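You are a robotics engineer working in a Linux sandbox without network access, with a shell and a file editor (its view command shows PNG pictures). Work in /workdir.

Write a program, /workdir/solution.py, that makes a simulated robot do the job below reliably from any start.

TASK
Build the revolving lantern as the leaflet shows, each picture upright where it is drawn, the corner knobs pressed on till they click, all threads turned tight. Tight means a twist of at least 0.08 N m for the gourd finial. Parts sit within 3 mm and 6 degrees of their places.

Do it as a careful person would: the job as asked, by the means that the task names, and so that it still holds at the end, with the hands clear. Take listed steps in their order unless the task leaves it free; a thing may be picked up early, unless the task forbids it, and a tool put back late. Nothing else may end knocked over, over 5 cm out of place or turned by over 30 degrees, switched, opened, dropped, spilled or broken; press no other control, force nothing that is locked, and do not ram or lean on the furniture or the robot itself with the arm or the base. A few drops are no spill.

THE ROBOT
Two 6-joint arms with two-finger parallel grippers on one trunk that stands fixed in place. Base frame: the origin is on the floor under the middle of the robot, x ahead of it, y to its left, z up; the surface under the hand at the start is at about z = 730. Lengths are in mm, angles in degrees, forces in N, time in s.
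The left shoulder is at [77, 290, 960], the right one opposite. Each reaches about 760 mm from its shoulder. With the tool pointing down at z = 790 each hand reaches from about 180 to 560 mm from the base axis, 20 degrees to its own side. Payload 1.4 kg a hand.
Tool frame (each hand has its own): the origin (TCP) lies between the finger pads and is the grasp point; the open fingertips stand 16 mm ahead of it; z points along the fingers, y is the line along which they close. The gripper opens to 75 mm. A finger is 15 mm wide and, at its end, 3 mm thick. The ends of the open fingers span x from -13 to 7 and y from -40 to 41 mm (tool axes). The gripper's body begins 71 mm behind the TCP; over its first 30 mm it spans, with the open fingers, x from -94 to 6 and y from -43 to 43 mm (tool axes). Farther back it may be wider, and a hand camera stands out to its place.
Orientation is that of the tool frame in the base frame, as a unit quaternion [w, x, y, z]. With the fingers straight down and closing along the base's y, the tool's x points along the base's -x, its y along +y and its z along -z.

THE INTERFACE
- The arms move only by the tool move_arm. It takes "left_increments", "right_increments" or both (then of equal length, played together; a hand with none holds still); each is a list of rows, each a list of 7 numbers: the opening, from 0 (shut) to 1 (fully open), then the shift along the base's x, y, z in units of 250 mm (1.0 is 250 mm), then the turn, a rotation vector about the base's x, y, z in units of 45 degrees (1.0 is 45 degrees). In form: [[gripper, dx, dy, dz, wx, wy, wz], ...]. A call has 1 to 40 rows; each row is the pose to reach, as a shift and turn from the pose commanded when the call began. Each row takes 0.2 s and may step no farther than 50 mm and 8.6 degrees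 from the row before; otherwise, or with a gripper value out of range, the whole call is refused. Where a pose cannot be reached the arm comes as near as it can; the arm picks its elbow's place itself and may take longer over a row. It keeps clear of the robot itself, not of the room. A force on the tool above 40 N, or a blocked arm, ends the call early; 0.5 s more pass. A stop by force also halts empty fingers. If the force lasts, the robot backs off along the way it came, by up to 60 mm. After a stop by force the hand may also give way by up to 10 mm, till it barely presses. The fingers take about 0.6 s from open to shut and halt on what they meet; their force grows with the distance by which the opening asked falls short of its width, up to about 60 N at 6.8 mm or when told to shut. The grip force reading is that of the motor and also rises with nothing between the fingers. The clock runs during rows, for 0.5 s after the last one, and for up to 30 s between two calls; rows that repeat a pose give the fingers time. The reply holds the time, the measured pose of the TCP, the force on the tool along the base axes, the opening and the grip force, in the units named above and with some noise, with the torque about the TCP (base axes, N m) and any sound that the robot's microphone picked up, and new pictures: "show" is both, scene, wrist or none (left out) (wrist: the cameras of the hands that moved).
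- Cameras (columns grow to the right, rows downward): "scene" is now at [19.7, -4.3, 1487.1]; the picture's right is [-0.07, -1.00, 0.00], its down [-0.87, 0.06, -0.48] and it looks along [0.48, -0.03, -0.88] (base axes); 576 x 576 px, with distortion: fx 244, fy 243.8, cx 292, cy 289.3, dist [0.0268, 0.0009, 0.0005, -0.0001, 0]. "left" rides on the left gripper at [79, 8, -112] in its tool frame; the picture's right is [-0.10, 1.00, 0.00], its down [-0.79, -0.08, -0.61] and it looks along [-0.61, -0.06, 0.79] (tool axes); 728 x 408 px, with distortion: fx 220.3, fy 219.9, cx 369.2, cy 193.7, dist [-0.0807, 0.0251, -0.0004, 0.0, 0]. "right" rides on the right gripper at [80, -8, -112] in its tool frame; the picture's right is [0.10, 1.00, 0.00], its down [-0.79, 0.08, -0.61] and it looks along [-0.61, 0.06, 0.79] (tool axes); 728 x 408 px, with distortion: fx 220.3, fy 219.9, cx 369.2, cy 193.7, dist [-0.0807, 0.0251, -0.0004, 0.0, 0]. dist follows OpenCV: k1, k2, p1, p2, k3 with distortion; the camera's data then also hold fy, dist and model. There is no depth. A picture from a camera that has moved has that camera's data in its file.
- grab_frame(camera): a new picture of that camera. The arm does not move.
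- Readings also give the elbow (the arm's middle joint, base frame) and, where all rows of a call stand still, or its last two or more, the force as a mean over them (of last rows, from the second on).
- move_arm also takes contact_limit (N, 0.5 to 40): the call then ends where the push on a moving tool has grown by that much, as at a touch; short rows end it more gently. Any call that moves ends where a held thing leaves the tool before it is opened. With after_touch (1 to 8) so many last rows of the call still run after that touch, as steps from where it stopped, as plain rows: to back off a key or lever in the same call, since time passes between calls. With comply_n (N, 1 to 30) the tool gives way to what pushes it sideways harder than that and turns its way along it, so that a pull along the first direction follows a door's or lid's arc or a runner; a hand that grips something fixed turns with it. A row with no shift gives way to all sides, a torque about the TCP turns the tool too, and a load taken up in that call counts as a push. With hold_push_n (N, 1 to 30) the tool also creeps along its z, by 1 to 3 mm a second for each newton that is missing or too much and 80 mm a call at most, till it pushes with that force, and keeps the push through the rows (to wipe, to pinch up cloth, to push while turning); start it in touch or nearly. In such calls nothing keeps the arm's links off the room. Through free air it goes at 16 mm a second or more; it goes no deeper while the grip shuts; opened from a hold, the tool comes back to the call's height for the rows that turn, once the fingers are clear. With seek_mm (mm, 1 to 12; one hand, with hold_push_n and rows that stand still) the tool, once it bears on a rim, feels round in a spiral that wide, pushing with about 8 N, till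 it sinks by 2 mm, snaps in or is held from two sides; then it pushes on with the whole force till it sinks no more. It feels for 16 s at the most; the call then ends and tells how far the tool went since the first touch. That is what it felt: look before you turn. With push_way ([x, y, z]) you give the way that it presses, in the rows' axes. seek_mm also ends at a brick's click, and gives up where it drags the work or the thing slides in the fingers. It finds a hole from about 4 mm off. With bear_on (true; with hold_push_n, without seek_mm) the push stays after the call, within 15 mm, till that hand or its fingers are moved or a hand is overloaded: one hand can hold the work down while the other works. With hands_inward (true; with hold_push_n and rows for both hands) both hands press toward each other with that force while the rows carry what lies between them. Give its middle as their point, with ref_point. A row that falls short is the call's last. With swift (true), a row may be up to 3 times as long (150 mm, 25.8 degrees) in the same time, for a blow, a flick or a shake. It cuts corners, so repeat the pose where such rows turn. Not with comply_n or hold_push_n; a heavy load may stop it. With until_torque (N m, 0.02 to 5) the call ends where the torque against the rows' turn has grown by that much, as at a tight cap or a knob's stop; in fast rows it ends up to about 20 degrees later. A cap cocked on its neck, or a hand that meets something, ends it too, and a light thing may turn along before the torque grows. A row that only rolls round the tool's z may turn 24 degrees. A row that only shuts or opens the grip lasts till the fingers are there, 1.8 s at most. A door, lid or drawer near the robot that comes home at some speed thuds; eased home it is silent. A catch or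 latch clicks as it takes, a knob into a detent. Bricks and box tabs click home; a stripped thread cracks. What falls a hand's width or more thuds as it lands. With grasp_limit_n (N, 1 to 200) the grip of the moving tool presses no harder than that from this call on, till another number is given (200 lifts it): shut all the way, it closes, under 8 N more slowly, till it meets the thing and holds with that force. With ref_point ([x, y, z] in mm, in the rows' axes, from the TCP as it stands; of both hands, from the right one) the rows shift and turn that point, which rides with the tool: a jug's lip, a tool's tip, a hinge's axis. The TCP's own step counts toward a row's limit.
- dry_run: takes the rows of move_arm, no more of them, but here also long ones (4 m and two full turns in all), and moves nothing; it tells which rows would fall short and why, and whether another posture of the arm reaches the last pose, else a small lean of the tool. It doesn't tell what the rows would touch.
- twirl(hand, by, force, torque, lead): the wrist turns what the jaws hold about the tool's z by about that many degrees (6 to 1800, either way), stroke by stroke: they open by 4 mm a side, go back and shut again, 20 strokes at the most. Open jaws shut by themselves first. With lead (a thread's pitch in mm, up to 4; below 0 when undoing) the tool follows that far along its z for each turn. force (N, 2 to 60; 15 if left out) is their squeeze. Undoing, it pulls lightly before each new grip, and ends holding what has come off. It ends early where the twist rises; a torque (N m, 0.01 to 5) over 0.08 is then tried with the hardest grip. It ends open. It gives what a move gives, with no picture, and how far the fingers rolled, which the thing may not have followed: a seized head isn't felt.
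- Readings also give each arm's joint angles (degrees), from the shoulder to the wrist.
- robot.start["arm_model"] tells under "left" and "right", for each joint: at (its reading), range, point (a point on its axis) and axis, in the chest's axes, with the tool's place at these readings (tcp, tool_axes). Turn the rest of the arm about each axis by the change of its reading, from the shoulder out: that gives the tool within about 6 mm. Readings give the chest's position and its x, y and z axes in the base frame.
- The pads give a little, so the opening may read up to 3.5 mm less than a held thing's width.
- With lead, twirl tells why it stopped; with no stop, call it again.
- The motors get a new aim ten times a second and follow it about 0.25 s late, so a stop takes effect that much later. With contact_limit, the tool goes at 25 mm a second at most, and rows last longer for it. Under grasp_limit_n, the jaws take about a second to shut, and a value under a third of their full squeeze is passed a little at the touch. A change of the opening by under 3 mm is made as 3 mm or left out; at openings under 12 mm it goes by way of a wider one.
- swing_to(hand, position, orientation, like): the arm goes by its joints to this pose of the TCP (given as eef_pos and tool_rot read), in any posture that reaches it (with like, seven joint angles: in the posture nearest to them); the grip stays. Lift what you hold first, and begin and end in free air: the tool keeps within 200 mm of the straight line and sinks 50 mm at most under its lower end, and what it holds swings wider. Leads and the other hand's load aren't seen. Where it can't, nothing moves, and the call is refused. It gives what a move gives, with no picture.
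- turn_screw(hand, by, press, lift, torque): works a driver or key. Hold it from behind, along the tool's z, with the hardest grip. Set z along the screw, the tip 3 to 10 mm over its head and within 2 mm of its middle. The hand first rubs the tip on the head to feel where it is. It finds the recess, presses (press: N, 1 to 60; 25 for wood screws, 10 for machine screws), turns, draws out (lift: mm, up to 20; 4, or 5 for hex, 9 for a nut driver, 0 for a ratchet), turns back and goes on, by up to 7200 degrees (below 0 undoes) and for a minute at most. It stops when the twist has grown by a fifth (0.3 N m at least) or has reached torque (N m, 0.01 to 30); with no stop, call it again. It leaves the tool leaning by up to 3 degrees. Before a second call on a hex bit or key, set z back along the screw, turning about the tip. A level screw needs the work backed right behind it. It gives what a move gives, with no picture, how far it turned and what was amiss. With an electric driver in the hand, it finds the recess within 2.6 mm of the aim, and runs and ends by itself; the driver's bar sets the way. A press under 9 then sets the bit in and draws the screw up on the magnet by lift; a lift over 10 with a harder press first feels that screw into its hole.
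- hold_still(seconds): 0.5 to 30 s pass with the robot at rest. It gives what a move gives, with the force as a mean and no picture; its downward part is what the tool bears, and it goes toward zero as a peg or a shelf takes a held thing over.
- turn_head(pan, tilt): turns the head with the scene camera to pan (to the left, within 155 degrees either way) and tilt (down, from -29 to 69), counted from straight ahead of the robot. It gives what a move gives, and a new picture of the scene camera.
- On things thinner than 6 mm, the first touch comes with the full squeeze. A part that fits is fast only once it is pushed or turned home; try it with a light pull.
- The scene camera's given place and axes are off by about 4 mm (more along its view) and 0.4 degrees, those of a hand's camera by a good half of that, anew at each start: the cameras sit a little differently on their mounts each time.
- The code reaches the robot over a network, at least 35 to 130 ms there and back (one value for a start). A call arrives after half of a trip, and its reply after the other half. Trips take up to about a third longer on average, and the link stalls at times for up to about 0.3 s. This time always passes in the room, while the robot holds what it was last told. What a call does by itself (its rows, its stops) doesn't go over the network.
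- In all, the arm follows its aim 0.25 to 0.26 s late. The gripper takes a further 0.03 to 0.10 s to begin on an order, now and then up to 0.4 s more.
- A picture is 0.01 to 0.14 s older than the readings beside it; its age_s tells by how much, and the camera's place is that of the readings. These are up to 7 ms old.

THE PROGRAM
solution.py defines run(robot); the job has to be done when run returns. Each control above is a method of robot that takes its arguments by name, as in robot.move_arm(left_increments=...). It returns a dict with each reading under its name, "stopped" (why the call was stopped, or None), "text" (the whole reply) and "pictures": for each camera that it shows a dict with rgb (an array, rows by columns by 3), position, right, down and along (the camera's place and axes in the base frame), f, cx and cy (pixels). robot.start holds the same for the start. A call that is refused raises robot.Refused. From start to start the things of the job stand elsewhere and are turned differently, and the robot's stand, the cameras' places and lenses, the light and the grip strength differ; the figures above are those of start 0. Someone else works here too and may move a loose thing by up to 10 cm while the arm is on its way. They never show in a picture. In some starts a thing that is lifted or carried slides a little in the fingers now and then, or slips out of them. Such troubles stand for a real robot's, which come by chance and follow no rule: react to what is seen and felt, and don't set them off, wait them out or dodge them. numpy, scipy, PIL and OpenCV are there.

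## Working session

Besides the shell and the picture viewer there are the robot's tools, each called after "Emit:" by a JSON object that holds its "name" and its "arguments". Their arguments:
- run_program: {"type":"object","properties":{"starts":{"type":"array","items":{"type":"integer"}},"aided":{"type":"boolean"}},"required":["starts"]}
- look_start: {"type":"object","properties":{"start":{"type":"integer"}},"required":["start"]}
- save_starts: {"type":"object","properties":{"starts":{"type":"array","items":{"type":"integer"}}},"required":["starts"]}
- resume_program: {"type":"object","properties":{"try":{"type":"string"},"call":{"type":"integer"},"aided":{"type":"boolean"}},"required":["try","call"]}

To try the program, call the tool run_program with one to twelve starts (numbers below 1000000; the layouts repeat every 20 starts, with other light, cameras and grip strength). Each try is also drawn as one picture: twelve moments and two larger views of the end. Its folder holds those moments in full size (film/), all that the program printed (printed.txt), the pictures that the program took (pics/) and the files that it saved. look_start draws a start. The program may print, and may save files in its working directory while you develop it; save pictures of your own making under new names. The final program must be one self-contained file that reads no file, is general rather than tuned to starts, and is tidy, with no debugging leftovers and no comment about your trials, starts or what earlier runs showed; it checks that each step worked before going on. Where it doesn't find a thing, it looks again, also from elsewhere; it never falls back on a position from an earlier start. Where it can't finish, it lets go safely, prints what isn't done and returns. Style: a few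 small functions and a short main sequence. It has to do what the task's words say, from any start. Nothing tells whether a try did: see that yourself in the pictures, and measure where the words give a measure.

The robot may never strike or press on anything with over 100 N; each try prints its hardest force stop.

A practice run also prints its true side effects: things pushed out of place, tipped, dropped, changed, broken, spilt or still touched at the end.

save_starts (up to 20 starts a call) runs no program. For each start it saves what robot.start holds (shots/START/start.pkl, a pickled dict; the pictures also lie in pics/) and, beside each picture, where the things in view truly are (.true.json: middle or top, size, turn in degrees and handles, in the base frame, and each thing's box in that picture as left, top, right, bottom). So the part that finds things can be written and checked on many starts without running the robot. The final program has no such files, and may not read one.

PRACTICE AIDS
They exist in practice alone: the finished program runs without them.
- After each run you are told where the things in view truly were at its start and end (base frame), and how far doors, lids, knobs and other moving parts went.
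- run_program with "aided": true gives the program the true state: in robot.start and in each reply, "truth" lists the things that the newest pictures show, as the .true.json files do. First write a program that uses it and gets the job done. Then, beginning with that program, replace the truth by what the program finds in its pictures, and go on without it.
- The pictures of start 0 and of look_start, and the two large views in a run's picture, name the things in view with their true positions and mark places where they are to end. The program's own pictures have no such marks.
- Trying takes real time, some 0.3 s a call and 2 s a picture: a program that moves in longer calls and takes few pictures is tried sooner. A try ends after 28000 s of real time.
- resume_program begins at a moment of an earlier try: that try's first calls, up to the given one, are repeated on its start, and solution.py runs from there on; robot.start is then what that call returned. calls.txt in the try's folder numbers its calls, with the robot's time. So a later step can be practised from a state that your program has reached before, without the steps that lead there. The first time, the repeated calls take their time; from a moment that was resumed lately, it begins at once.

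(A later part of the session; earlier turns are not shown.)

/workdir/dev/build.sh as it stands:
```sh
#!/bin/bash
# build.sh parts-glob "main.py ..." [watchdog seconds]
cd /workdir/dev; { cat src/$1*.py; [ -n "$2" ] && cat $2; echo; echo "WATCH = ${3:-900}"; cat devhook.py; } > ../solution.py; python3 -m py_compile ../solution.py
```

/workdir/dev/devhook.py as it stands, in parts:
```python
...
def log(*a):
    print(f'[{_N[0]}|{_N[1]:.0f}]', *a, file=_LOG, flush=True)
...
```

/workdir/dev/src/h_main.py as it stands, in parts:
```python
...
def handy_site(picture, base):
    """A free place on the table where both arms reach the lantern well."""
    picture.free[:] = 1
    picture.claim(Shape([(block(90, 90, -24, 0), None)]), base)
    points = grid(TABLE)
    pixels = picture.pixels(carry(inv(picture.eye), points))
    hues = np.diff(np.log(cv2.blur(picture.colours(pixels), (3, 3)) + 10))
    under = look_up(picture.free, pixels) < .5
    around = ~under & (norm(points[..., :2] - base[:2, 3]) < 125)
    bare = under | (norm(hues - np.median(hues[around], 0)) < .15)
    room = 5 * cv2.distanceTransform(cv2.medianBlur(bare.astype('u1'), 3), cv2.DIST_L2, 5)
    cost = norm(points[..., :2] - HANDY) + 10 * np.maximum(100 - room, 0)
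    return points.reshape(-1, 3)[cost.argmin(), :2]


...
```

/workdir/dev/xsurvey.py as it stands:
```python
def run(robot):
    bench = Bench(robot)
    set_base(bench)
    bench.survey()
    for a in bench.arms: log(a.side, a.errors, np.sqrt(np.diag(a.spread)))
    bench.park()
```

View /tmp/a.png

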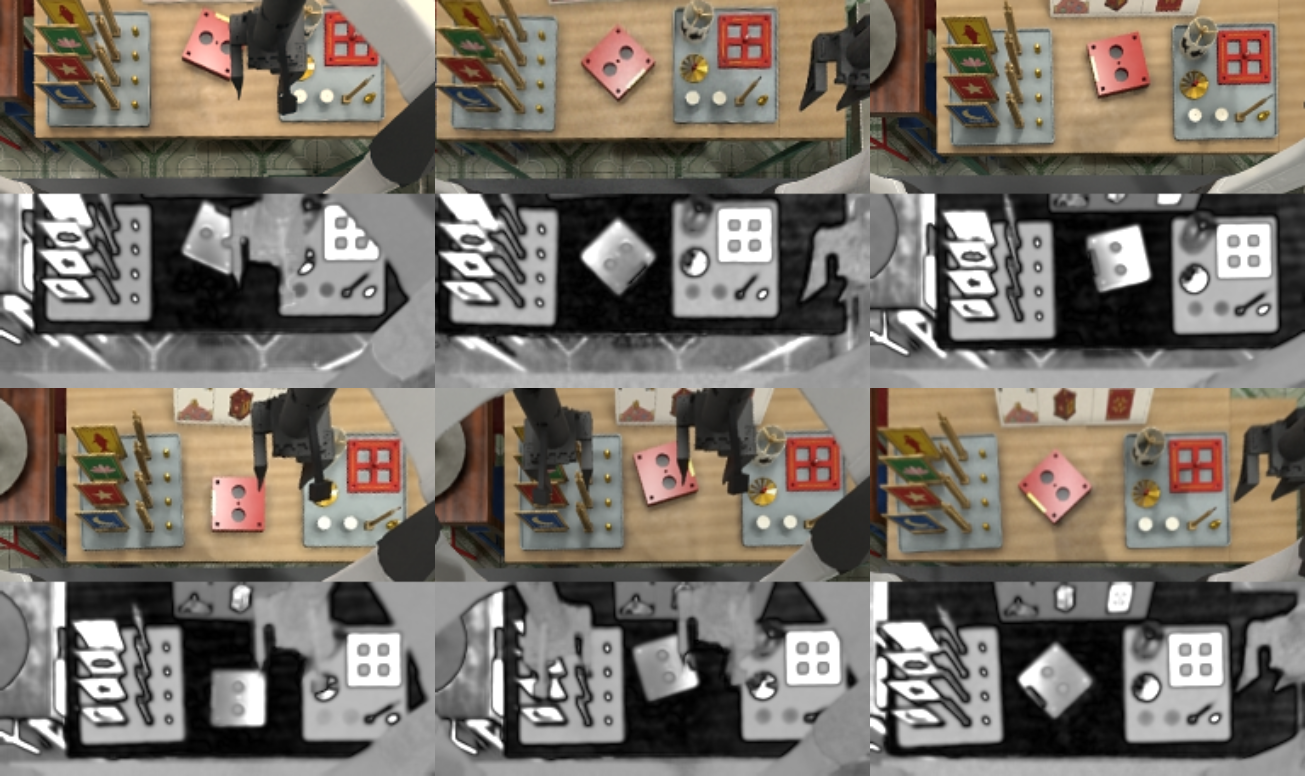

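```bash
cd /workdir/dev; sed -i 's/np.median(hues\[around\], 0)) < .15)/np.median(hues[around], 0)) < .09)/' src/h_main.py; ./build.sh '[a-h]' "xtruth.py xsurvey.py" 1500
```

```text
(no output)
```

Emit:
{"name": "run_program", "arguments": {"starts": [0,1,2,3,4,5,6,7,8,9,10,11], "aided": true}}

```text
start 0: the program ran to its end; ended at 70 s after 34 calls; force stops 0; side effects: none; picture: runs/029_start0/film.png
truly, at the start (base frame, mm): lantern base middle [406.0, -85.0, 742.0], turned 6.0 degrees; bamboo post middle [246.0, 216.0, 816.0], turned -91.0 degrees; bamboo post middle [316.0, 215.0, 816.0], turned -91.0 degrees; bamboo post middle [386.0, 214.0, 816.0], turned -91.0 degrees; bamboo post middle [456.0, 213.0, 816.0], turned -91.0 degrees; red star panel middle [321.0, 325.0, 798.0], turned -91.0 degrees; yellow carp panel middle [460.0, 323.0, 798.0], turned -91.0 degrees; blue moon panel middle [251.0, 326.0, 798.0], turned -91.0 degrees; green lotus panel middle [390.0, 324.0, 798.0], turned -91.0 degrees; tin candle middle [260.0, -290.0, 749.0], turned -90.0 degrees; tin candle middle [260.0, -365.0, 749.0], turned -90.0 degrees; lantern spindle middle [260.0, -430.0, 797.0], turned -90.0 degrees; paper shadow drum middle [470.0, -300.0, 768.0], turned -90.0 degrees; foil vane wheel middle [357.0, -300.0, 744.0], turned -90.0 degrees; lantern roof middle [433.0, -445.0, 751.0], turned -90.0 degrees; corner knob middle [245.0, 158.0, 747.0], turned -91.0 degrees
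truly, at the end (base frame, mm): lantern base middle [363.0, -53.0, 742.0], turned 89.0 degrees; bamboo post middle [246.0, 216.0, 816.0], turned -91.0 degrees; bamboo post middle [316.0, 215.0, 816.0], turned -91.0 degrees; bamboo post middle [386.0, 214.0, 816.0], turned -91.0 degrees; bamboo post middle [456.0, 213.0, 816.0], turned -91.0 degrees; red star panel middle [321.0, 325.0, 798.0], turned -91.0 degrees; yellow carp panel middle [460.0, 323.0, 798.0], turned -91.0 degrees; blue moon panel middle [251.0, 326.0, 798.0], turned -91.0 degrees; green lotus panel middle [390.0, 324.0, 798.0], turned -91.0 degrees; tin candle middle [260.0, -290.0, 749.0], turned -90.0 degrees; tin candle middle [260.0, -365.0, 749.0], turned -90.0 degrees; lantern spindle middle [260.0, -430.0, 797.0], turned -90.0 degrees; paper shadow drum middle [470.0, -300.0, 768.0], turned -90.0 degrees; foil vane wheel middle [357.0, -300.0, 744.0], turned -90.0 degrees; lantern roof middle [433.0, -445.0, 751.0], turned -90.0 degrees; corner knob middle [245.0, 158.0, 747.0], turned -91.0 degrees
^
  File "solution.py", line 1185, in set_base
    bench.learn(left, FAR_VIEWS + NEAR_VIEWS)
    ~~~~~~~~~~~^^^^^^^^^^^^^^^^^^^^^^^^^^^^^^
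  File "solution.py", line 906, in learn
    raise Trouble(f'the {arm.side} hand does not see the base')
<run_path>.Trouble: the left hand does not see the base

start 1: the program ran to its end; ended at 120 s after 60 calls; force stops 0; side effects: none; picture: runs/029_start1/film.png
truly, at the start (base frame, mm): lantern base middle [352.0, -119.0, 742.0], turned -6.0 degrees; bamboo post middle [249.0, 195.0, 816.0], turned -92.0 degrees; bamboo post middle [319.0, 193.0, 816.0], turned -92.0 degrees; bamboo post middle [389.0, 191.0, 816.0], turned -92.0 degrees; bamboo post middle [459.0, 189.0, 816.0], turned -92.0 degrees; red star panel middle [321.0, 303.0, 798.0], turned -92.0 degrees; yellow carp panel middle [461.0, 299.0, 798.0], turned -92.0 degrees; blue moon panel middle [255.0, 305.0, 798.0], turned -92.0 degrees; green lotus panel middle [391.0, 301.0, 798.0], turned -92.0 degrees; tin candle middle [260.0, -290.0, 749.0], turned -90.0 degrees; tin candle middle [260.0, -365.0, 749.0], turned -90.0 degrees; lantern spindle middle [260.0, -430.0, 797.0], turned -90.0 degrees; paper shadow drum middle [470.0, -300.0, 768.0], turned -90.0 degrees; foil vane wheel middle [357.0, -300.0, 744.0], turned -90.0 degrees; lantern roof middle [433.0, -445.0, 751.0], turned -90.0 degrees; corner knob middle [248.0, 137.0, 747.0], turned -92.0 degrees
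truly, at the end (base frame, mm): lantern base middle [345.0, -64.0, 742.0], turned 90.0 degrees; bamboo post middle [249.0, 195.0, 816.0], turned -92.0 degrees; bamboo post middle [319.0, 193.0, 816.0], turned -92.0 degrees; bamboo post middle [389.0, 191.0, 816.0], turned -92.0 degrees; bamboo post middle [459.0, 189.0, 816.0], turned -92.0 degrees; red star panel middle [321.0, 303.0, 798.0], turned -92.0 degrees; yellow carp panel middle [461.0, 299.0, 798.0], turned -92.0 degrees; blue moon panel middle [255.0, 305.0, 798.0], turned -92.0 degrees; green lotus panel middle [391.0, 301.0, 798.0], turned -92.0 degrees; tin candle middle [260.0, -290.0, 749.0], turned -90.0 degrees; tin candle middle [260.0, -365.0, 749.0], turned -90.0 degrees; lantern spindle middle [260.0, -430.0, 797.0], turned -90.0 degrees; paper shadow drum middle [470.0, -300.0, 768.0], turned -90.0 degrees; foil vane wheel middle [357.0, -300.0, 744.0], turned -90.0 degrees; lantern roof middle [433.0, -445.0, 751.0], turned -90.0 degrees; corner knob middle [248.0, 137.0, 747.0], turned -92.0 degrees
^
  File "solution.py", line 1185, in set_base
    bench.learn(left, FAR_VIEWS + NEAR_VIEWS)
    ~~~~~~~~~~~^^^^^^^^^^^^^^^^^^^^^^^^^^^^^^
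  File "solution.py", line 906, in learn
    raise Trouble(f'the {arm.side} hand does not see the base')
<run_path>.Trouble: the left hand does not see the base

start 2: the program ran to its end; ended at 102 s after 49 calls; force stops 0; side effects: none; picture: runs/029_start2/film.png
truly, at the start (base frame, mm): lantern base middle [377.0, -134.0, 742.0], turned -99.0 degrees; bamboo post middle [295.0, 158.0, 816.0], turned -89.0 degrees; bamboo post middle [365.0, 159.0, 816.0], turned -89.0 degrees; bamboo post middle [435.0, 160.0, 816.0], turned -89.0 degrees; bamboo post middle [505.0, 161.0, 816.0], turned -89.0 degrees; red star panel middle [362.0, 269.0, 798.0], turned -89.0 degrees; yellow carp panel middle [502.0, 271.0, 798.0], turned -89.0 degrees; blue moon panel middle [292.0, 268.0, 798.0], turned -89.0 degrees; green lotus panel middle [432.0, 270.0, 798.0], turned -89.0 degrees; tin candle middle [310.0, -340.0, 749.0], turned -90.0 degrees; tin candle middle [310.0, -415.0, 749.0], turned -90.0 degrees; lantern spindle middle [310.0, -480.0, 797.0], turned -90.0 degrees; paper shadow drum middle [520.0, -350.0, 768.0], turned -90.0 degrees; foil vane wheel middle [407.0, -350.0, 744.0], turned -90.0 degrees; lantern roof middle [483.0, -495.0, 751.0], turned -90.0 degrees; corner knob middle [296.0, 100.0, 747.0], turned -89.0 degrees
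truly, at the end (base frame, mm): lantern base middle [351.0, -68.0, 742.0], turned 90.0 degrees; bamboo post middle [295.0, 158.0, 816.0], turned -89.0 degrees; bamboo post middle [365.0, 159.0, 816.0], turned -89.0 degrees; bamboo post middle [435.0, 160.0, 816.0], turned -89.0 degrees; bamboo post middle [505.0, 161.0, 816.0], turned -89.0 degrees; red star panel middle [362.0, 269.0, 798.0], turned -89.0 degrees; yellow carp panel middle [502.0, 271.0, 798.0], turned -89.0 degrees; blue moon panel middle [292.0, 268.0, 798.0], turned -89.0 degrees; green lotus panel middle [432.0, 270.0, 798.0], turned -89.0 degrees; tin candle middle [310.0, -340.0, 749.0], turned -90.0 degrees; tin candle middle [310.0, -415.0, 749.0], turned -90.0 degrees; lantern spindle middle [310.0, -480.0, 797.0], turned -90.0 degrees; paper shadow drum middle [520.0, -350.0, 768.0], turned -90.0 degrees; foil vane wheel middle [407.0, -350.0, 744.0], turned -90.0 degrees; lantern roof middle [483.0, -495.0, 751.0], turned -90.0 degrees; corner knob middle [296.0, 100.0, 747.0], turned -89.0 degrees
^
  File "solution.py", line 1185, in set_base
    bench.learn(left, FAR_VIEWS + NEAR_VIEWS)
    ~~~~~~~~~~~^^^^^^^^^^^^^^^^^^^^^^^^^^^^^^
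  File "solution.py", line 906, in learn
    raise Trouble(f'the {arm.side} hand does not see the base')
<run_path>.Trouble: the left hand does not see the base

start 3: the program ran to its end; ended at 20 s after 6 calls; force stops 0; side effects: none; picture: runs/029_start3/film.png
truly, at the start (base frame, mm): lantern base middle [521.0, -14.0, 742.0], turned 98.0 degrees; bamboo post middle [357.0, 218.0, 816.0], turned -91.0 degrees; bamboo post middle [427.0, 216.0, 816.0], turned -91.0 degrees; bamboo post middle [497.0, 214.0, 816.0], turned -91.0 degrees; bamboo post middle [567.0, 212.0, 816.0], turned -91.0 degrees; red star panel middle [427.0, 326.0, 798.0], turned -91.0 degrees; yellow carp panel middle [567.0, 322.0, 798.0], turned -91.0 degrees; blue moon panel middle [357.0, 328.0, 798.0], turned -91.0 degrees; green lotus panel middle [497.0, 324.0, 798.0], turned -91.0 degrees; tin candle middle [360.0, -290.0, 749.0], turned -90.0 degrees; tin candle middle [360.0, -365.0, 749.0], turned -90.0 degrees; lantern spindle middle [360.0, -430.0, 797.0], turned -90.0 degrees; paper shadow drum middle [570.0, -300.0, 768.0], turned -90.0 degrees; foil vane wheel middle [457.0, -300.0, 744.0], turned -90.0 degrees; lantern roof middle [533.0, -445.0, 751.0], turned -90.0 degrees; corner knob middle [355.0, 160.0, 747.0], turned -91.0 degrees
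truly, at the end (base frame, mm): lantern base middle [521.0, -14.0, 742.0], turned 98.0 degrees; bamboo post middle [357.0, 218.0, 816.0], turned -91.0 degrees; bamboo post middle [427.0, 216.0, 816.0], turned -91.0 degrees; bamboo post middle [497.0, 214.0, 816.0], turned -91.0 degrees; bamboo post middle [567.0, 212.0, 816.0], turned -91.0 degrees; red star panel middle [427.0, 326.0, 798.0], turned -91.0 degrees; yellow carp panel middle [567.0, 322.0, 798.0], turned -91.0 degrees; blue moon panel middle [357.0, 328.0, 798.0], turned -91.0 degrees; green lotus panel middle [497.0, 324.0, 798.0], turned -91.0 degrees; tin candle middle [360.0, -290.0, 749.0], turned -90.0 degrees; tin candle middle [360.0, -365.0, 749.0], turned -90.0 degrees; lantern spindle middle [360.0, -430.0, 797.0], turned -90.0 degrees; paper shadow drum middle [570.0, -300.0, 768.0], turned -90.0 degrees; foil vane wheel middle [457.0, -300.0, 744.0], turned -90.0 degrees; lantern roof middle [533.0, -445.0, 751.0], turned -90.0 degrees; corner knob middle [355.0, 160.0, 747.0], turned -91.0 degrees
nch)
    ~~~~~~~~^^^^^^^
  File "solution.py", line 1179, in set_base
    bench.learn(right, FAR_VIEWS)
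    ~~~~~~~~~~~^^^^^^^^^^^^^^^^^^
  File "solution.py", line 906, in learn
    raise Trouble(f'the {arm.side} hand does not see the base')
<run_path>.Trouble: the right hand does not see the base

start 4: the program ran to its end; ended at 0 s after 1 calls; force stops 0; side effects: none; picture: runs/029_start4/film.png
truly, at the start (base frame, mm): lantern base middle [370.0, -149.0, 742.0], turned 179.0 degrees; bamboo post middle [308.0, 108.0, 816.0], turned -88.0 degrees; bamboo post middle [378.0, 111.0, 816.0], turned -88.0 degrees; bamboo post middle [448.0, 113.0, 816.0], turned -88.0 degrees; bamboo post middle [518.0, 115.0, 816.0], turned -88.0 degrees; red star panel middle [372.0, 221.0, 798.0], turned -88.0 degrees; yellow carp panel middle [512.0, 225.0, 798.0], turned -88.0 degrees; blue moon panel middle [302.0, 218.0, 798.0], turned -88.0 degrees; green lotus panel middle [442.0, 223.0, 798.0], turned -88.0 degrees; tin candle middle [310.0, -390.0, 749.0], turned -90.0 degrees; tin candle middle [310.0, -465.0, 749.0], turned -90.0 degrees; lantern spindle middle [310.0, -530.0, 797.0], turned -90.0 degrees; paper shadow drum middle [520.0, -400.0, 768.0], turned -90.0 degrees; foil vane wheel middle [407.0, -400.0, 744.0], turned -90.0 degrees; lantern roof middle [483.0, -545.0, 751.0], turned -90.0 degrees; corner knob middle [310.0, 50.0, 747.0], turned -88.0 degrees
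truly, at the end (base frame, mm): lantern base middle [370.0, -149.0, 742.0], turned 179.0 degrees; bamboo post middle [308.0, 108.0, 816.0], turned -88.0 degrees; bamboo post middle [378.0, 111.0, 816.0], turned -88.0 degrees; bamboo post middle [448.0, 113.0, 816.0], turned -88.0 degrees; bamboo post middle [518.0, 115.0, 816.0], turned -88.0 degrees; red star panel middle [372.0, 221.0, 798.0], turned -88.0 degrees; yellow carp panel middle [512.0, 225.0, 798.0], turned -88.0 degrees; blue moon panel middle [302.0, 218.0, 798.0], turned -88.0 degrees; green lotus panel middle [442.0, 223.0, 798.0], turned -88.0 degrees; tin candle middle [310.0, -390.0, 749.0], turned -90.0 degrees; tin candle middle [310.0, -465.0, 749.0], turned -90.0 degrees; lantern spindle middle [310.0, -530.0, 797.0], turned -90.0 degrees; paper shadow drum middle [520.0, -400.0, 768.0], turned -90.0 degrees; foil vane wheel middle [407.0, -400.0, 744.0], turned -90.0 degrees; lantern roof middle [483.0, -545.0, 751.0], turned -90.0 degrees; corner knob middle [310.0, 50.0, 747.0], turned -88.0 degrees
 f(*a, **k); _N[0] += 1; _N[1] = r.get('t', _N[1])
           ~~~~~~~~~~~~^^
Refused: 1.0013333333333332 is not a number from 0 to 1

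start 5: the program ran to its end; ended at 18 s after 6 calls; force stops 0; side effects: none; picture: runs/029_start5/film.png
truly, at the start (base frame, mm): lantern base middle [566.0, -80.0, 742.0], turned 65.0 degrees; bamboo post middle [397.0, 213.0, 816.0], turned -91.0 degrees; bamboo post middle [467.0, 212.0, 816.0], turned -91.0 degrees; bamboo post middle [537.0, 212.0, 816.0], turned -91.0 degrees; bamboo post middle [607.0, 211.0, 816.0], turned -91.0 degrees; red star panel middle [466.0, 323.0, 798.0], turned -91.0 degrees; yellow carp panel middle [606.0, 321.0, 798.0], turned -91.0 degrees; blue moon panel middle [396.0, 323.0, 798.0], turned -91.0 degrees; green lotus panel middle [536.0, 322.0, 798.0], turned -91.0 degrees; tin candle middle [410.0, -311.0, 749.0], turned -90.0 degrees; tin candle middle [410.0, -386.0, 749.0], turned -90.0 degrees; lantern spindle middle [410.0, -451.0, 797.0], turned -90.0 degrees; paper shadow drum middle [620.0, -321.0, 768.0], turned -90.0 degrees; foil vane wheel middle [507.0, -321.0, 744.0], turned -90.0 degrees; lantern roof middle [583.0, -466.0, 751.0], turned -90.0 degrees; corner knob middle [396.0, 155.0, 747.0], turned -91.0 degrees
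truly, at the end (base frame, mm): lantern base middle [566.0, -80.0, 742.0], turned 65.0 degrees; bamboo post middle [397.0, 213.0, 816.0], turned -91.0 degrees; bamboo post middle [467.0, 212.0, 816.0], turned -91.0 degrees; bamboo post middle [537.0, 212.0, 816.0], turned -91.0 degrees; bamboo post middle [607.0, 211.0, 816.0], turned -91.0 degrees; red star panel middle [466.0, 323.0, 798.0], turned -91.0 degrees; yellow carp panel middle [606.0, 321.0, 798.0], turned -91.0 degrees; blue moon panel middle [396.0, 323.0, 798.0], turned -91.0 degrees; green lotus panel middle [536.0, 322.0, 798.0], turned -91.0 degrees; lantern spindle middle [410.0, -451.0, 797.0], turned -90.0 degrees; paper shadow drum middle [620.0, -321.0, 768.0], turned -90.0 degrees; lantern roof middle [583.0, -466.0, 751.0], turned -90.0 degrees; corner knob middle [396.0, 155.0, 747.0], turned -91.0 degrees; corner knob middle [466.0, 155.0, 747.0], turned -91.0 degrees; corner knob middle [536.0, 154.0, 747.0], turned -91.0 degrees; corner knob middle [606.0, 153.0, 747.0], turned -91.0 degrees
nch)
    ~~~~~~~~^^^^^^^
  File "solution.py", line 1179, in set_base
    bench.learn(right, FAR_VIEWS)
    ~~~~~~~~~~~^^^^^^^^^^^^^^^^^^
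  File "solution.py", line 906, in learn
    raise Trouble(f'the {arm.side} hand does not see the base')
<run_path>.Trouble: the right hand does not see the base

start 6: the program ran to its end; ended at 70 s after 33 calls; force stops 0; side effects: none; picture: runs/029_start6/film.png
truly, at the start (base frame, mm): lantern base middle [259.0, -152.0, 742.0], turned -154.0 degrees; bamboo post middle [206.0, 156.0, 816.0], turned -88.0 degrees; bamboo post middle [276.0, 158.0, 816.0], turned -88.0 degrees; bamboo post middle [346.0, 161.0, 816.0], turned -88.0 degrees; bamboo post middle [416.0, 163.0, 816.0], turned -88.0 degrees; red star panel middle [270.0, 268.0, 798.0], turned -88.0 degrees; yellow carp panel middle [410.0, 273.0, 798.0], turned -88.0 degrees; blue moon panel middle [200.0, 266.0, 798.0], turned -88.0 degrees; green lotus panel middle [340.0, 270.0, 798.0], turned -88.0 degrees; tin candle middle [210.0, -340.0, 749.0], turned -90.0 degrees; tin candle middle [210.0, -415.0, 749.0], turned -90.0 degrees; paper shadow drum middle [420.0, -350.0, 768.0], turned -90.0 degrees; foil vane wheel middle [307.0, -350.0, 744.0], turned -90.0 degrees; lantern roof middle [383.0, -495.0, 751.0], turned -90.0 degrees; corner knob middle [208.0, 98.0, 747.0], turned -88.0 degrees; corner knob middle [278.0, 100.0, 747.0], turned -88.0 degrees
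truly, at the end (base frame, mm): lantern base middle [349.0, -64.0, 742.0], turned 91.0 degrees; bamboo post middle [206.0, 156.0, 816.0], turned -88.0 degrees; bamboo post middle [276.0, 158.0, 816.0], turned -88.0 degrees; bamboo post middle [346.0, 161.0, 816.0], turned -88.0 degrees; bamboo post middle [416.0, 163.0, 816.0], turned -88.0 degrees; red star panel middle [270.0, 268.0, 798.0], turned -88.0 degrees; yellow carp panel middle [410.0, 273.0, 798.0], turned -88.0 degrees; blue moon panel middle [200.0, 266.0, 798.0], turned -88.0 degrees; green lotus panel middle [340.0, 270.0, 798.0], turned -88.0 degrees; tin candle middle [210.0, -340.0, 749.0], turned -90.0 degrees; tin candle middle [210.0, -415.0, 749.0], turned -90.0 degrees; lantern spindle middle [210.0, -480.0, 797.0], turned -90.0 degrees; paper shadow drum middle [420.0, -350.0, 768.0], turned -90.0 degrees; foil vane wheel middle [307.0, -350.0, 744.0], turned -90.0 degrees; lantern roof middle [383.0, -495.0, 751.0], turned -90.0 degrees; corner knob middle [208.0, 98.0, 747.0], turned -88.0 degrees
^
  File "solution.py", line 1185, in set_base
    bench.learn(left, FAR_VIEWS + NEAR_VIEWS)
    ~~~~~~~~~~~^^^^^^^^^^^^^^^^^^^^^^^^^^^^^^
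  File "solution.py", line 906, in learn
    raise Trouble(f'the {arm.side} hand does not see the base')
<run_path>.Trouble: the left hand does not see the base

start 7: the program ran to its end; ended at 32 s after 15 calls; force stops 0; side effects: none; picture: runs/029_start7/film.png
truly, at the start (base frame, mm): lantern base middle [505.0, -174.0, 742.0], turned -167.0 degrees; bamboo post middle [342.0, 111.0, 816.0], turned -89.0 degrees; bamboo post middle [412.0, 113.0, 816.0], turned -89.0 degrees; bamboo post middle [482.0, 114.0, 816.0], turned -89.0 degrees; bamboo post middle [552.0, 116.0, 816.0], turned -89.0 degrees; red star panel middle [408.0, 223.0, 798.0], turned -89.0 degrees; yellow carp panel middle [548.0, 226.0, 798.0], turned -89.0 degrees; blue moon panel middle [338.0, 221.0, 798.0], turned -89.0 degrees; green lotus panel middle [478.0, 224.0, 798.0], turned -89.0 degrees; tin candle middle [354.0, -387.0, 749.0], turned -89.0 degrees; tin candle middle [356.0, -462.0, 749.0], turned -89.0 degrees; lantern spindle middle [357.0, -527.0, 797.0], turned -89.0 degrees; paper shadow drum middle [565.0, -393.0, 768.0], turned -89.0 degrees; foil vane wheel middle [452.0, -395.0, 744.0], turned -89.0 degrees; lantern roof middle [530.0, -539.0, 751.0], turned -89.0 degrees; corner knob middle [343.0, 53.0, 747.0], turned -89.0 degrees
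truly, at the end (base frame, mm): lantern base middle [545.0, -227.0, 742.0], turned -167.0 degrees; bamboo post middle [342.0, 111.0, 816.0], turned -89.0 degrees; bamboo post middle [412.0, 113.0, 816.0], turned -89.0 degrees; bamboo post middle [482.0, 114.0, 816.0], turned -89.0 degrees; bamboo post middle [552.0, 116.0, 816.0], turned -89.0 degrees; red star panel middle [408.0, 223.0, 798.0], turned -89.0 degrees; yellow carp panel middle [548.0, 226.0, 798.0], turned -89.0 degrees; blue moon panel middle [338.0, 221.0, 798.0], turned -89.0 degrees; green lotus panel middle [478.0, 224.0, 798.0], turned -89.0 degrees; tin candle middle [354.0, -387.0, 749.0], turned -89.0 degrees; tin candle middle [356.0, -462.0, 749.0], turned -89.0 degrees; lantern spindle middle [357.0, -527.0, 797.0], turned -89.0 degrees; paper shadow drum middle [565.0, -393.0, 768.0], turned -89.0 degrees; foil vane wheel middle [452.0, -395.0, 744.0], turned -89.0 degrees; lantern roof middle [530.0, -539.0, 751.0], turned -89.0 degrees; corner knob middle [343.0, 53.0, 747.0], turned -89.0 degrees
 set_base(bench)
    ~~~~~~~~^^^^^^^
  File "solution.py", line 1182, in set_base
    shift_base(bench, right, place)
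    ~~~~~~~~~~^^^^^^^^^^^^^^^^^^^^^
  File "solution.py", line 1156, in shift_base
    raise Trouble('the base is not where it was')
<run_path>.Trouble: the base is not where it was

start 8: the program ran to its end; ended at 67 s after 34 calls; force stops 0; side effects: none; picture: runs/029_start8/film.png
truly, at the start (base frame, mm): lantern base middle [340.0, -148.0, 742.0], turned 18.0 degrees; bamboo post middle [197.0, 145.0, 816.0], turned -90.0 degrees; bamboo post middle [267.0, 145.0, 816.0], turned -90.0 degrees; bamboo post middle [337.0, 145.0, 816.0], turned -90.0 degrees; bamboo post middle [407.0, 145.0, 816.0], turned -90.0 degrees; red star panel middle [265.0, 255.0, 798.0], turned -90.0 degrees; yellow carp panel middle [405.0, 255.0, 798.0], turned -90.0 degrees; blue moon panel middle [195.0, 255.0, 798.0], turned -90.0 degrees; green lotus panel middle [335.0, 255.0, 798.0], turned -90.0 degrees; tin candle middle [207.0, -347.0, 749.0], turned -90.0 degrees; tin candle middle [207.0, -422.0, 749.0], turned -90.0 degrees; paper shadow drum middle [417.0, -356.0, 768.0], turned -90.0 degrees; foil vane wheel middle [304.0, -356.0, 744.0], turned -90.0 degrees; lantern roof middle [380.0, -501.0, 751.0], turned -90.0 degrees; corner knob middle [197.0, 87.0, 747.0], turned -90.0 degrees; corner knob middle [267.0, 87.0, 747.0], turned -90.0 degrees
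truly, at the end (base frame, mm): lantern base middle [359.0, -65.0, 742.0], turned 91.0 degrees; bamboo post middle [197.0, 145.0, 816.0], turned -90.0 degrees; bamboo post middle [267.0, 145.0, 816.0], turned -90.0 degrees; bamboo post middle [337.0, 145.0, 816.0], turned -90.0 degrees; bamboo post middle [407.0, 145.0, 816.0], turned -90.0 degrees; red star panel middle [265.0, 255.0, 798.0], turned -90.0 degrees; yellow carp panel middle [405.0, 255.0, 798.0], turned -90.0 degrees; blue moon panel middle [195.0, 255.0, 798.0], turned -90.0 degrees; green lotus panel middle [335.0, 255.0, 798.0], turned -90.0 degrees; tin candle middle [207.0, -347.0, 749.0], turned -90.0 degrees; tin candle middle [207.0, -422.0, 749.0], turned -90.0 degrees; lantern spindle middle [207.0, -487.0, 797.0], turned -90.0 degrees; paper shadow drum middle [417.0, -356.0, 768.0], turned -90.0 degrees; foil vane wheel middle [304.0, -356.0, 744.0], turned -90.0 degrees; lantern roof middle [380.0, -501.0, 751.0], turned -90.0 degrees; corner knob middle [197.0, 87.0, 747.0], turned -90.0 degrees
^
  File "solution.py", line 1185, in set_base
    bench.learn(left, FAR_VIEWS + NEAR_VIEWS)
    ~~~~~~~~~~~^^^^^^^^^^^^^^^^^^^^^^^^^^^^^^
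  File "solution.py", line 906, in learn
    raise Trouble(f'the {arm.side} hand does not see the base')
<run_path>.Trouble: the left hand does not see the base

start 9: the program ran to its end; ended at 0 s after 1 calls; force stops 0; side effects: none; picture: runs/029_start9/film.png
truly, at the start (base frame, mm): lantern base middle [508.0, -109.0, 742.0], turned -15.0 degrees; bamboo post middle [356.0, 141.0, 816.0], turned -88.0 degrees; bamboo post middle [426.0, 143.0, 816.0], turned -88.0 degrees; bamboo post middle [496.0, 146.0, 816.0], turned -88.0 degrees; bamboo post middle [566.0, 149.0, 816.0], turned -88.0 degrees; red star panel middle [420.0, 253.0, 798.0], turned -88.0 degrees; yellow carp panel middle [560.0, 258.0, 798.0], turned -88.0 degrees; blue moon panel middle [350.0, 250.0, 798.0], turned -88.0 degrees; green lotus panel middle [490.0, 256.0, 798.0], turned -88.0 degrees; tin candle middle [354.0, -335.0, 749.0], turned -88.0 degrees; tin candle middle [356.0, -410.0, 749.0], turned -88.0 degrees; lantern spindle middle [358.0, -475.0, 797.0], turned -88.0 degrees; paper shadow drum middle [564.0, -338.0, 768.0], turned -88.0 degrees; foil vane wheel middle [451.0, -342.0, 744.0], turned -88.0 degrees; lantern roof middle [532.0, -484.0, 751.0], turned -88.0 degrees; corner knob middle [358.0, 83.0, 747.0], turned -88.0 degrees
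truly, at the end (base frame, mm): lantern base middle [508.0, -109.0, 742.0], turned -15.0 degrees; bamboo post middle [356.0, 141.0, 816.0], turned -88.0 degrees; bamboo post middle [426.0, 143.0, 816.0], turned -88.0 degrees; bamboo post middle [496.0, 146.0, 816.0], turned -88.0 degrees; bamboo post middle [566.0, 149.0, 816.0], turned -88.0 degrees; red star panel middle [420.0, 253.0, 798.0], turned -88.0 degrees; yellow carp panel middle [560.0, 258.0, 798.0], turned -88.0 degrees; blue moon panel middle [350.0, 250.0, 798.0], turned -88.0 degrees; green lotus panel middle [490.0, 256.0, 798.0], turned -88.0 degrees; tin candle middle [354.0, -335.0, 749.0], turned -88.0 degrees; tin candle middle [356.0, -410.0, 749.0], turned -88.0 degrees; lantern spindle middle [358.0, -475.0, 797.0], turned -88.0 degrees; paper shadow drum middle [564.0, -338.0, 768.0], turned -88.0 degrees; foil vane wheel middle [451.0, -342.0, 744.0], turned -88.0 degrees; lantern roof middle [532.0, -484.0, 751.0], turned -88.0 degrees; corner knob middle [358.0, 83.0, 747.0], turned -88.0 degrees
 f(*a, **k); _N[0] += 1; _N[1] = r.get('t', _N[1])
           ~~~~~~~~~~~~^^
Refused: 1.0013333333333332 is not a number from 0 to 1

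start 10: the program ran to its end; ended at 70 s after 35 calls; force stops 0; side effects: none; picture: runs/029_start10/film.png
truly, at the start (base frame, mm): lantern base middle [418.0, 12.0, 742.0], turned -136.0 degrees; bamboo post middle [300.0, 268.0, 816.0], turned -87.0 degrees; bamboo post middle [370.0, 271.0, 816.0], turned -87.0 degrees; bamboo post middle [440.0, 275.0, 816.0], turned -87.0 degrees; bamboo post middle [510.0, 279.0, 816.0], turned -87.0 degrees; red star panel middle [362.0, 381.0, 798.0], turned -87.0 degrees; yellow carp panel middle [502.0, 389.0, 798.0], turned -87.0 degrees; blue moon panel middle [292.0, 377.0, 798.0], turned -87.0 degrees; green lotus panel middle [432.0, 385.0, 798.0], turned -87.0 degrees; tin candle middle [306.0, -242.0, 749.0], turned -89.0 degrees; tin candle middle [308.0, -317.0, 749.0], turned -89.0 degrees; lantern spindle middle [310.0, -382.0, 797.0], turned -89.0 degrees; paper shadow drum middle [516.0, -247.0, 768.0], turned -89.0 degrees; foil vane wheel middle [403.0, -250.0, 744.0], turned -89.0 degrees; lantern roof middle [483.0, -393.0, 751.0], turned -89.0 degrees; corner knob middle [303.0, 210.0, 747.0], turned -87.0 degrees
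truly, at the end (base frame, mm): lantern base middle [349.0, -56.0, 742.0], turned 89.0 degrees; bamboo post middle [300.0, 268.0, 816.0], turned -87.0 degrees; bamboo post middle [370.0, 271.0, 816.0], turned -87.0 degrees; bamboo post middle [440.0, 275.0, 816.0], turned -87.0 degrees; bamboo post middle [510.0, 279.0, 816.0], turned -87.0 degrees; red star panel middle [362.0, 381.0, 798.0], turned -87.0 degrees; yellow carp panel middle [502.0, 389.0, 798.0], turned -87.0 degrees; blue moon panel middle [292.0, 377.0, 798.0], turned -87.0 degrees; green lotus panel middle [432.0, 385.0, 798.0], turned -87.0 degrees; tin candle middle [306.0, -242.0, 749.0], turned -89.0 degrees; tin candle middle [308.0, -317.0, 749.0], turned -89.0 degrees; lantern spindle middle [310.0, -382.0, 797.0], turned -89.0 degrees; paper shadow drum middle [516.0, -247.0, 768.0], turned -89.0 degrees; foil vane wheel middle [403.0, -250.0, 744.0], turned -89.0 degrees; lantern roof middle [483.0, -393.0, 751.0], turned -89.0 degrees; corner knob middle [303.0, 210.0, 747.0], turned -87.0 degrees
^
  File "solution.py", line 1185, in set_base
    bench.learn(left, FAR_VIEWS + NEAR_VIEWS)
    ~~~~~~~~~~~^^^^^^^^^^^^^^^^^^^^^^^^^^^^^^
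  File "solution.py", line 906, in learn
    raise Trouble(f'the {arm.side} hand does not see the base')
<run_path>.Trouble: the left hand does not see the base

start 11: the program ran to its end; ended at 48 s after 22 calls; force stops 0; side effects: none; picture: runs/029_start11/film.png
truly, at the start (base frame, mm): lantern base middle [468.0, -109.0, 742.0], turned 64.0 degrees; bamboo post middle [303.0, 134.0, 816.0], turned -87.0 degrees; bamboo post middle [373.0, 137.0, 816.0], turned -87.0 degrees; bamboo post middle [443.0, 140.0, 816.0], turned -87.0 degrees; bamboo post middle [513.0, 143.0, 816.0], turned -87.0 degrees; red star panel middle [366.0, 247.0, 798.0], turned -87.0 degrees; yellow carp panel middle [506.0, 253.0, 798.0], turned -87.0 degrees; blue moon panel middle [296.0, 244.0, 798.0], turned -87.0 degrees; green lotus panel middle [436.0, 250.0, 798.0], turned -87.0 degrees; tin candle middle [300.0, -329.0, 749.0], turned -87.0 degrees; tin candle middle [304.0, -404.0, 749.0], turned -87.0 degrees; lantern spindle middle [307.0, -469.0, 797.0], turned -87.0 degrees; paper shadow drum middle [510.0, -328.0, 768.0], turned -87.0 degrees; foil vane wheel middle [397.0, -334.0, 744.0], turned -87.0 degrees; lantern roof middle [481.0, -475.0, 751.0], turned -87.0 degrees; corner knob middle [306.0, 76.0, 747.0], turned -87.0 degrees
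truly, at the end (base frame, mm): lantern base middle [407.0, -84.0, 742.0], turned 64.0 degrees; bamboo post middle [303.0, 134.0, 816.0], turned -87.0 degrees; bamboo post middle [373.0, 137.0, 816.0], turned -87.0 degrees; bamboo post middle [443.0, 140.0, 816.0], turned -87.0 degrees; bamboo post middle [513.0, 143.0, 816.0], turned -87.0 degrees; red star panel middle [366.0, 247.0, 798.0], turned -87.0 degrees; yellow carp panel middle [506.0, 253.0, 798.0], turned -87.0 degrees; blue moon panel middle [296.0, 244.0, 798.0], turned -87.0 degrees; green lotus panel middle [436.0, 250.0, 798.0], turned -87.0 degrees; tin candle middle [300.0, -329.0, 749.0], turned -87.0 degrees; tin candle middle [304.0, -404.0, 749.0], turned -87.0 degrees; lantern spindle middle [307.0, -469.0, 797.0], turned -87.0 degrees; paper shadow drum middle [510.0, -328.0, 768.0], turned -87.0 degrees; foil vane wheel middle [397.0, -334.0, 744.0], turned -87.0 degrees; lantern roof middle [481.0, -475.0, 751.0], turned -87.0 degrees; corner knob middle [306.0, 76.0, 747.0], turned -87.0 degrees
e(bench)
    ~~~~~~~~^^^^^^^
  File "solution.py", line 1182, in set_base
    shift_base(bench, right, place)
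    ~~~~~~~~~~^^^^^^^^^^^^^^^^^^^^^
  File "solution.py", line 1172, in shift_base
    raise Trouble('the base is not where it was put')
<run_path>.Trouble: the base is not where it was put
```

```bash
cd /workdir/dev; for s in 0 1 3 7 11; do echo "--- $s"; W=230 ./lg.sh 029_start$s/ "File\|\^\|Traceback\|^ \|^$" 2>/dev/null || true; done 2>&1 | head -5; cat > lg.sh <<'EOF'
#!/bin/bash
# lg.sh run start [grep -v pattern]
cut -c1-${W:-190} /workdir/runs/$1_start$2/log.txt | sed 's/\(sight [a-z]* [0-9.]*\) \[.* \([-0-9.]\+ \+[-0-9.]\+ \+[-0-9.]\+\) *\]/\1 \2/' | grep -v "joints allow\|^ \|^$\|Traceback" | grep -v "${3:-zzzz}" | sed 's/  */ /g'
EOF
for s in 0 1 3 7 11; do echo "--- $s"; W=260 ./lg.sh 029 $s swing; done
```

```text
--- 0
--- 1
--- 3
--- 7
--- 11
--- 0
[3|8] lantern 0.32 [400.96 -87.2 ] -83.68385983389612
[4|8] TEXT dry_run every row is in reach
[6|21] sight right 0.96 401.14 -85.36 -84.89
[7|21] TEXT dry_run every row is in reach
[9|24] sight right 0.94 400.82 -86.34 -84.22
[10|24] TEXT dry_run every row is in reach
[12|30] sight right 0.99 400.96 -85.79 -83.97
[13|30] shift 27 pitch 15 -84 -> 0 [350. -55.]
[15|34] sight right 0.89 400.86 -85.54 -84.05
[16|38] stoop [ 1 1 1 -1 1 1] [ 0.07 1.18 -0.14 -0.72 0.37 -0.07]
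[17|41] base width 26.2
[18|49] carried 26.2 [3.41 3.1 6.82] [-3.4, -2.5, 7.3]
[23|58] sight right 0.99 354.75 -51.19 -0.99
[23|58] no view [320.16 -71.32 844.57] 0
[26|63] sight right 0.91 355.86 -50.48 -1.1
[29|69] sight right 0.94 356.13 -50.63 -1.14
[30|69] TEXT dry_run left hand would fall short: row 4 (row 4: the arm would meet the other arm; short by 119.0 mm and 13.0 degrees; no clear posture reaches the last pose from here; it does with the tool turned by [-3.0, -30.0, 5.0] degrees about the base 
[30|69] no view [324.13 -12.76 946.74] 0
[31|69] TEXT dry_run left hand would fall short: row 3, 4 (row 3: the arm would meet the other arm; short by 26.0 mm and 1.0 degrees; no clear posture reaches the last pose from here; it does with the tool turned by [-22.0, -18.0, -9.0] degrees about the ba
[31|69] no view [312.26 -76.1 915.22] 0
[32|69] TEXT dry_run left hand would fall short: row 4 (row 4: the arm would meet the other arm; short by 138.0 mm and 24.0 degrees; no clear posture reaches the last pose from here)
[32|69] no view [391.84 -14.59 915.22] 1
[32|69] no view [336. -16.03 844.57] 0
[33|69] TEXT dry_run left hand would fall short: row 4 (row 4: the arm would meet the other arm; short by 170.0 mm and 4.0 degrees; no clear posture reaches the last pose from here; it does with the tool turned by [5.0, -29.0, -4.0] degrees about the base a
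[33|69] no view [360.84 -65.48 841.65] 4
[34|69] TEXT dry_run left hand would fall short: row 3, 4 (row 3: the arm would meet the other arm; short by 25.0 mm and 5.0 degrees; no clear posture reaches the last pose from here; it does with the tool turned by [3.0, -15.0, -1.0] degrees about the base
[34|69] no view [370.53 -63.07 861.34] 6
<run_path>.Trouble: the left hand does not see the base
[34|69] real 50.58288931846619 cpu 9.842816947
--- 1
[3|8] lantern 0.27 [ 355.01 -118.27] -95.03908759325543
[4|8] TEXT dry_run every row is in reach
[6|19] sight right 0.94 355.34 -116.22 -95.24
[7|19] TEXT dry_run every row is in reach
[9|22] sight right 0.97 355.65 -116.73 -95.44
[10|22] TEXT dry_run every row is in reach
[12|28] sight right 0.97 356.3 -115.47 -95.86
[13|28] shift 82 pitch 0 -96 -> -29 [350. -55.]
[15|33] sight right 0.82 356.49 -114.39 -95.97
[16|37] stoop [ 1 1 1 -1 1 1] [ 0.11 0.51 0.22 -0.83 -0.37 -0.08]
[17|39] base width 26.2
[18|47] carried 26.2 [ -0.45 -10.88 6.4 ] [-2.9, -3.2, 9.2]
[23|55] sight right 0.89 341.76 -64.95 -30.02
[24|55] TEXT dry_run right hand would fall short: row 4, 5, 6, 7 (row 4: joint 6 at its end (1 is at the shoulder); short by 19.0 mm and 168.0 degrees; another posture of the arm reaches the last pose)
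[25|55] TEXT dry_run right hand would fall short: row 4, 5, 6, 7 (row 4: joint 6 at its end (1 is at the shoulder); short by 19.0 mm and 170.0 degrees; another posture of the arm reaches the last pose)
[26|55] TEXT dry_run right hand would fall short: row 4, 5, 6, 7 (row 4: joint 6 at its end (1 is at the shoulder); short by 19.0 mm and 166.0 degrees; another posture of the arm reaches the last pose)
[27|55] shift 20 pitch 30 -30 -> 0 [350. -55.]
[30|66] sight right 0.9 342.28 -64.35 -29.72
[31|70] stoop [ 1 1 1 -1 1 1] [-0.03 0.95 0.15 -1.29 -0.35 0.19]
[32|72] base width 26.2
[33|78] carried 26.2 [-8.74 -7.59 4.82] [-5.9, -3.7, 15.4]
[38|86] sight right 0.89 339.21 -62.97 -0.25
[39|86] shift 5 pitch 0 0 -> 0 [350. -55.]
[41|90] sight right 0.93 338.32 -64.17 -0.04
[42|93] stoop [ 1 1 1 -1 1 1] [ 0.31 0.47 0.2 -0.88 -0.07 0.32]
[43|96] base width 26.2
[44|101] carried 26.2 [-0.16 -1.99 4.13] [-0.7, -2.5, 7.0]
[49|109] sight right 0.95 349.03 -58.88 -0.1
[49|109] no view [314.31 -78.8 844.57] 0
[52|114] sight right 0.94 349.61 -59.21 -0.1
[55|120] sight right 0.95 349.32 -59.84 -0.12
[56|120] TEXT dry_run left hand would fall short: row 4 (row 4: the arm would meet the other arm; short by 119.0 mm and 13.0 degrees; no clear posture reaches the last pose from here; it does with the tool turned by [-3.0, -29.0, 5.0] degrees about the base
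[56|120] no view [318.24 -21.22 946.74] 0
[57|120] TEXT dry_run left hand would fall short: row 3, 4 (row 3: the arm would meet the other arm; short by 30.0 mm and 1.0 degrees; no clear posture reaches the last pose from here; it does with the tool turned by [-22.0, -18.0, -9.0] degrees about the b
[57|120] no view [304.84 -84.25 915.22] 0
[58|120] TEXT dry_run left hand would fall short: row 4 (row 4: the arm would meet the other arm; short by 147.0 mm and 26.0 degrees; no clear posture reaches the last pose from here)
[58|120] no view [385.89 -24.68 915.22] 1
[58|120] no view [330.02 -24.77 844.57] 0
[59|120] TEXT dry_run left hand would fall short: row 4 (row 4: the arm would meet the other arm; short by 170.0 mm and 4.0 degrees; no clear posture reaches the last pose from here; it does with the tool turned by [5.0, -29.0, -4.0] degrees about the base 
[59|120] no view [353.66 -74.81 841.65] 5
[60|120] TEXT dry_run left hand would fall short: row 3, 4 (row 3: the arm would meet the other arm; short by 27.0 mm and 5.0 degrees; no clear posture reaches the last pose from here; it does with the tool turned by [2.0, -15.0, -1.0] degrees about the bas
[60|120] no view [363.41 -72.63 861.34] 6
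<run_path>.Trouble: the left hand does not see the base
[60|120] real 84.52653455734253 cpu 10.407042564
--- 3
[3|9] lantern 0.3 [518.99 -16.06] 7.908409013686376
[4|9] TEXT dry_run every row is in reach
[6|20] sight right 0.96 516.79 -15.27 6.62
[6|20] no view [535.69 -62.35 915.22] 31
[6|20] no view [486.27 25.26 915.22] 32
<run_path>.Trouble: the right hand does not see the base
[6|20] real 20.151728868484497 cpu 7.006467497
--- 7
[3|5] lantern 0.44 [ 514.18 -168.92] 103.54897353352766
[4|5] TEXT dry_run every row is in reach
[6|17] sight right 0.76 518.27 -170.49 103.61
[7|17] TEXT dry_run every row is in reach
[9|20] sight right 0.8 524.72 -168.44 105.56
[10|20] TEXT dry_run every row is in reach
[12|25] sight right 0.98 529.82 -167.01 104.17
[13|25] shift 12 pitch 0 104 -> 0 [355. -85.]
[15|32] sight right 0.03 533.03 -165.49 104.23
<run_path>.Trouble: the base is not where it was
[15|32] real 30.342821836471558 cpu 9.146258585
--- 11
[3|8] lantern 0.22 [ 463.02 -109.64] -24.19263012535014
[4|8] TEXT dry_run every row is in reach
[6|20] sight right 0.97 468.63 -104.5 -25.3
[7|20] TEXT dry_run every row is in reach
[9|23] sight right 0.81 466.45 -106.43 -26.9
[10|23] TEXT dry_run every row is in reach
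[12|28] sight right 0.96 466.4 -106.22 -26.85
[13|28] shift 8 pitch 0 -27 -> 0 [350. -70.]
[15|32] sight right 0.94 467. -104.51 -26.6
[16|36] stoop [ 1 1 1 -1 1 1] [-0.12 1.77 0.06 -1.74 -0.05 0.02]
[17|39] base width 0.0
[22|48] sight right 0.18 466.16 -105.41 -26.46
<run_path>.Trouble: the base is not where it was put
[22|48] real 36.26917624473572 cpu 8.923504158
```

```bash
cd /workdir/dev; python fits.py 029_start7 all 4 340; grep sight ../runs/029_start7/log.txt; grep -h sight ../runs/029_start{2,6,8,10}/log.txt | cut -c1-30 | tr '\n' ' '
```

```text
[6|17] sight right 0.76 [   1.36   -0.54   -0.2    -3.76    0.57   -1.07    0.98    0.71    0.26   -0.05   -0.     -0.03    0.01   -0.01   -0.     -0.01    0.     -0.    518.27 -170.49  103.61]
[9|20] sight right 0.8 [   0.97    0.1    -0.96   -4.26    0.52   -3.38    1.77    5.38    0.53    0.17    0.2    -0.      0.02    0.05    0.06    0.03    0.06   -0.08  524.72 -168.44  105.56]
[12|25] sight right 0.98 [   1.2     0.39   -1.55   -4.42    0.66   -1.78    1.79    2.49    1.57    0.21    0.16    0.05    0.      0.05    0.05    0.02   -0.03    0.04  529.82 -167.01  104.17]
[15|32] sight right 0.03 [   1.19    0.46   -1.17   -4.82    0.75   -1.09    0.53    3.52   -0.11    0.19    0.11   -0.01   -0.02    0.      0.09    0.16    0.01    0.05  533.03 -165.49  104.23]
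[6|21] sight right 0.99 [  -0. [9|25] sight right 0.77 [   0. [12|30] sight right 0.96 [   0 [15|33] sight right 0.9 [   0. [24|59] sight right 0.91 [  0. [30|68] sight right 0.86 [  0. [38|89] sight right 0.92 [  0. [41|95] sight right 0.91 [  0. [44|101] sight right 0.92 [  0 [6|21] sight right 0.81 [   1. [9|26] sight right 0.81 [   1. [13|33] sight right 0.63 [   1 [22|58] sight right 0.83 [  1. [25|63] sight right 0.92 [  1. [28|69] sight right 0.95 [  1. [6|20] sight right 0.93 [  -0. [9|24] sight right 0.97 [  -0. [12|29] sight right 0.97 [  -0 [15|33] sight right 0.91 [  -0 [23|56] sight right 0.92 [ -1. [26|61] sight right 0.92 [ -0. [29|67] sight right 0.94 [ -0. [6|16] sight right 0.84 [  1.4 [9|20] sight right 0.8 [  1.23 [12|25] sight right 0.99 [  1. [15|32] sight right 0.89 [  1. [24|58] sight right 0.94 [  1. [27|63] sight right 0.91 [  1. [30|69] sight right 0.94 [  1. 
```

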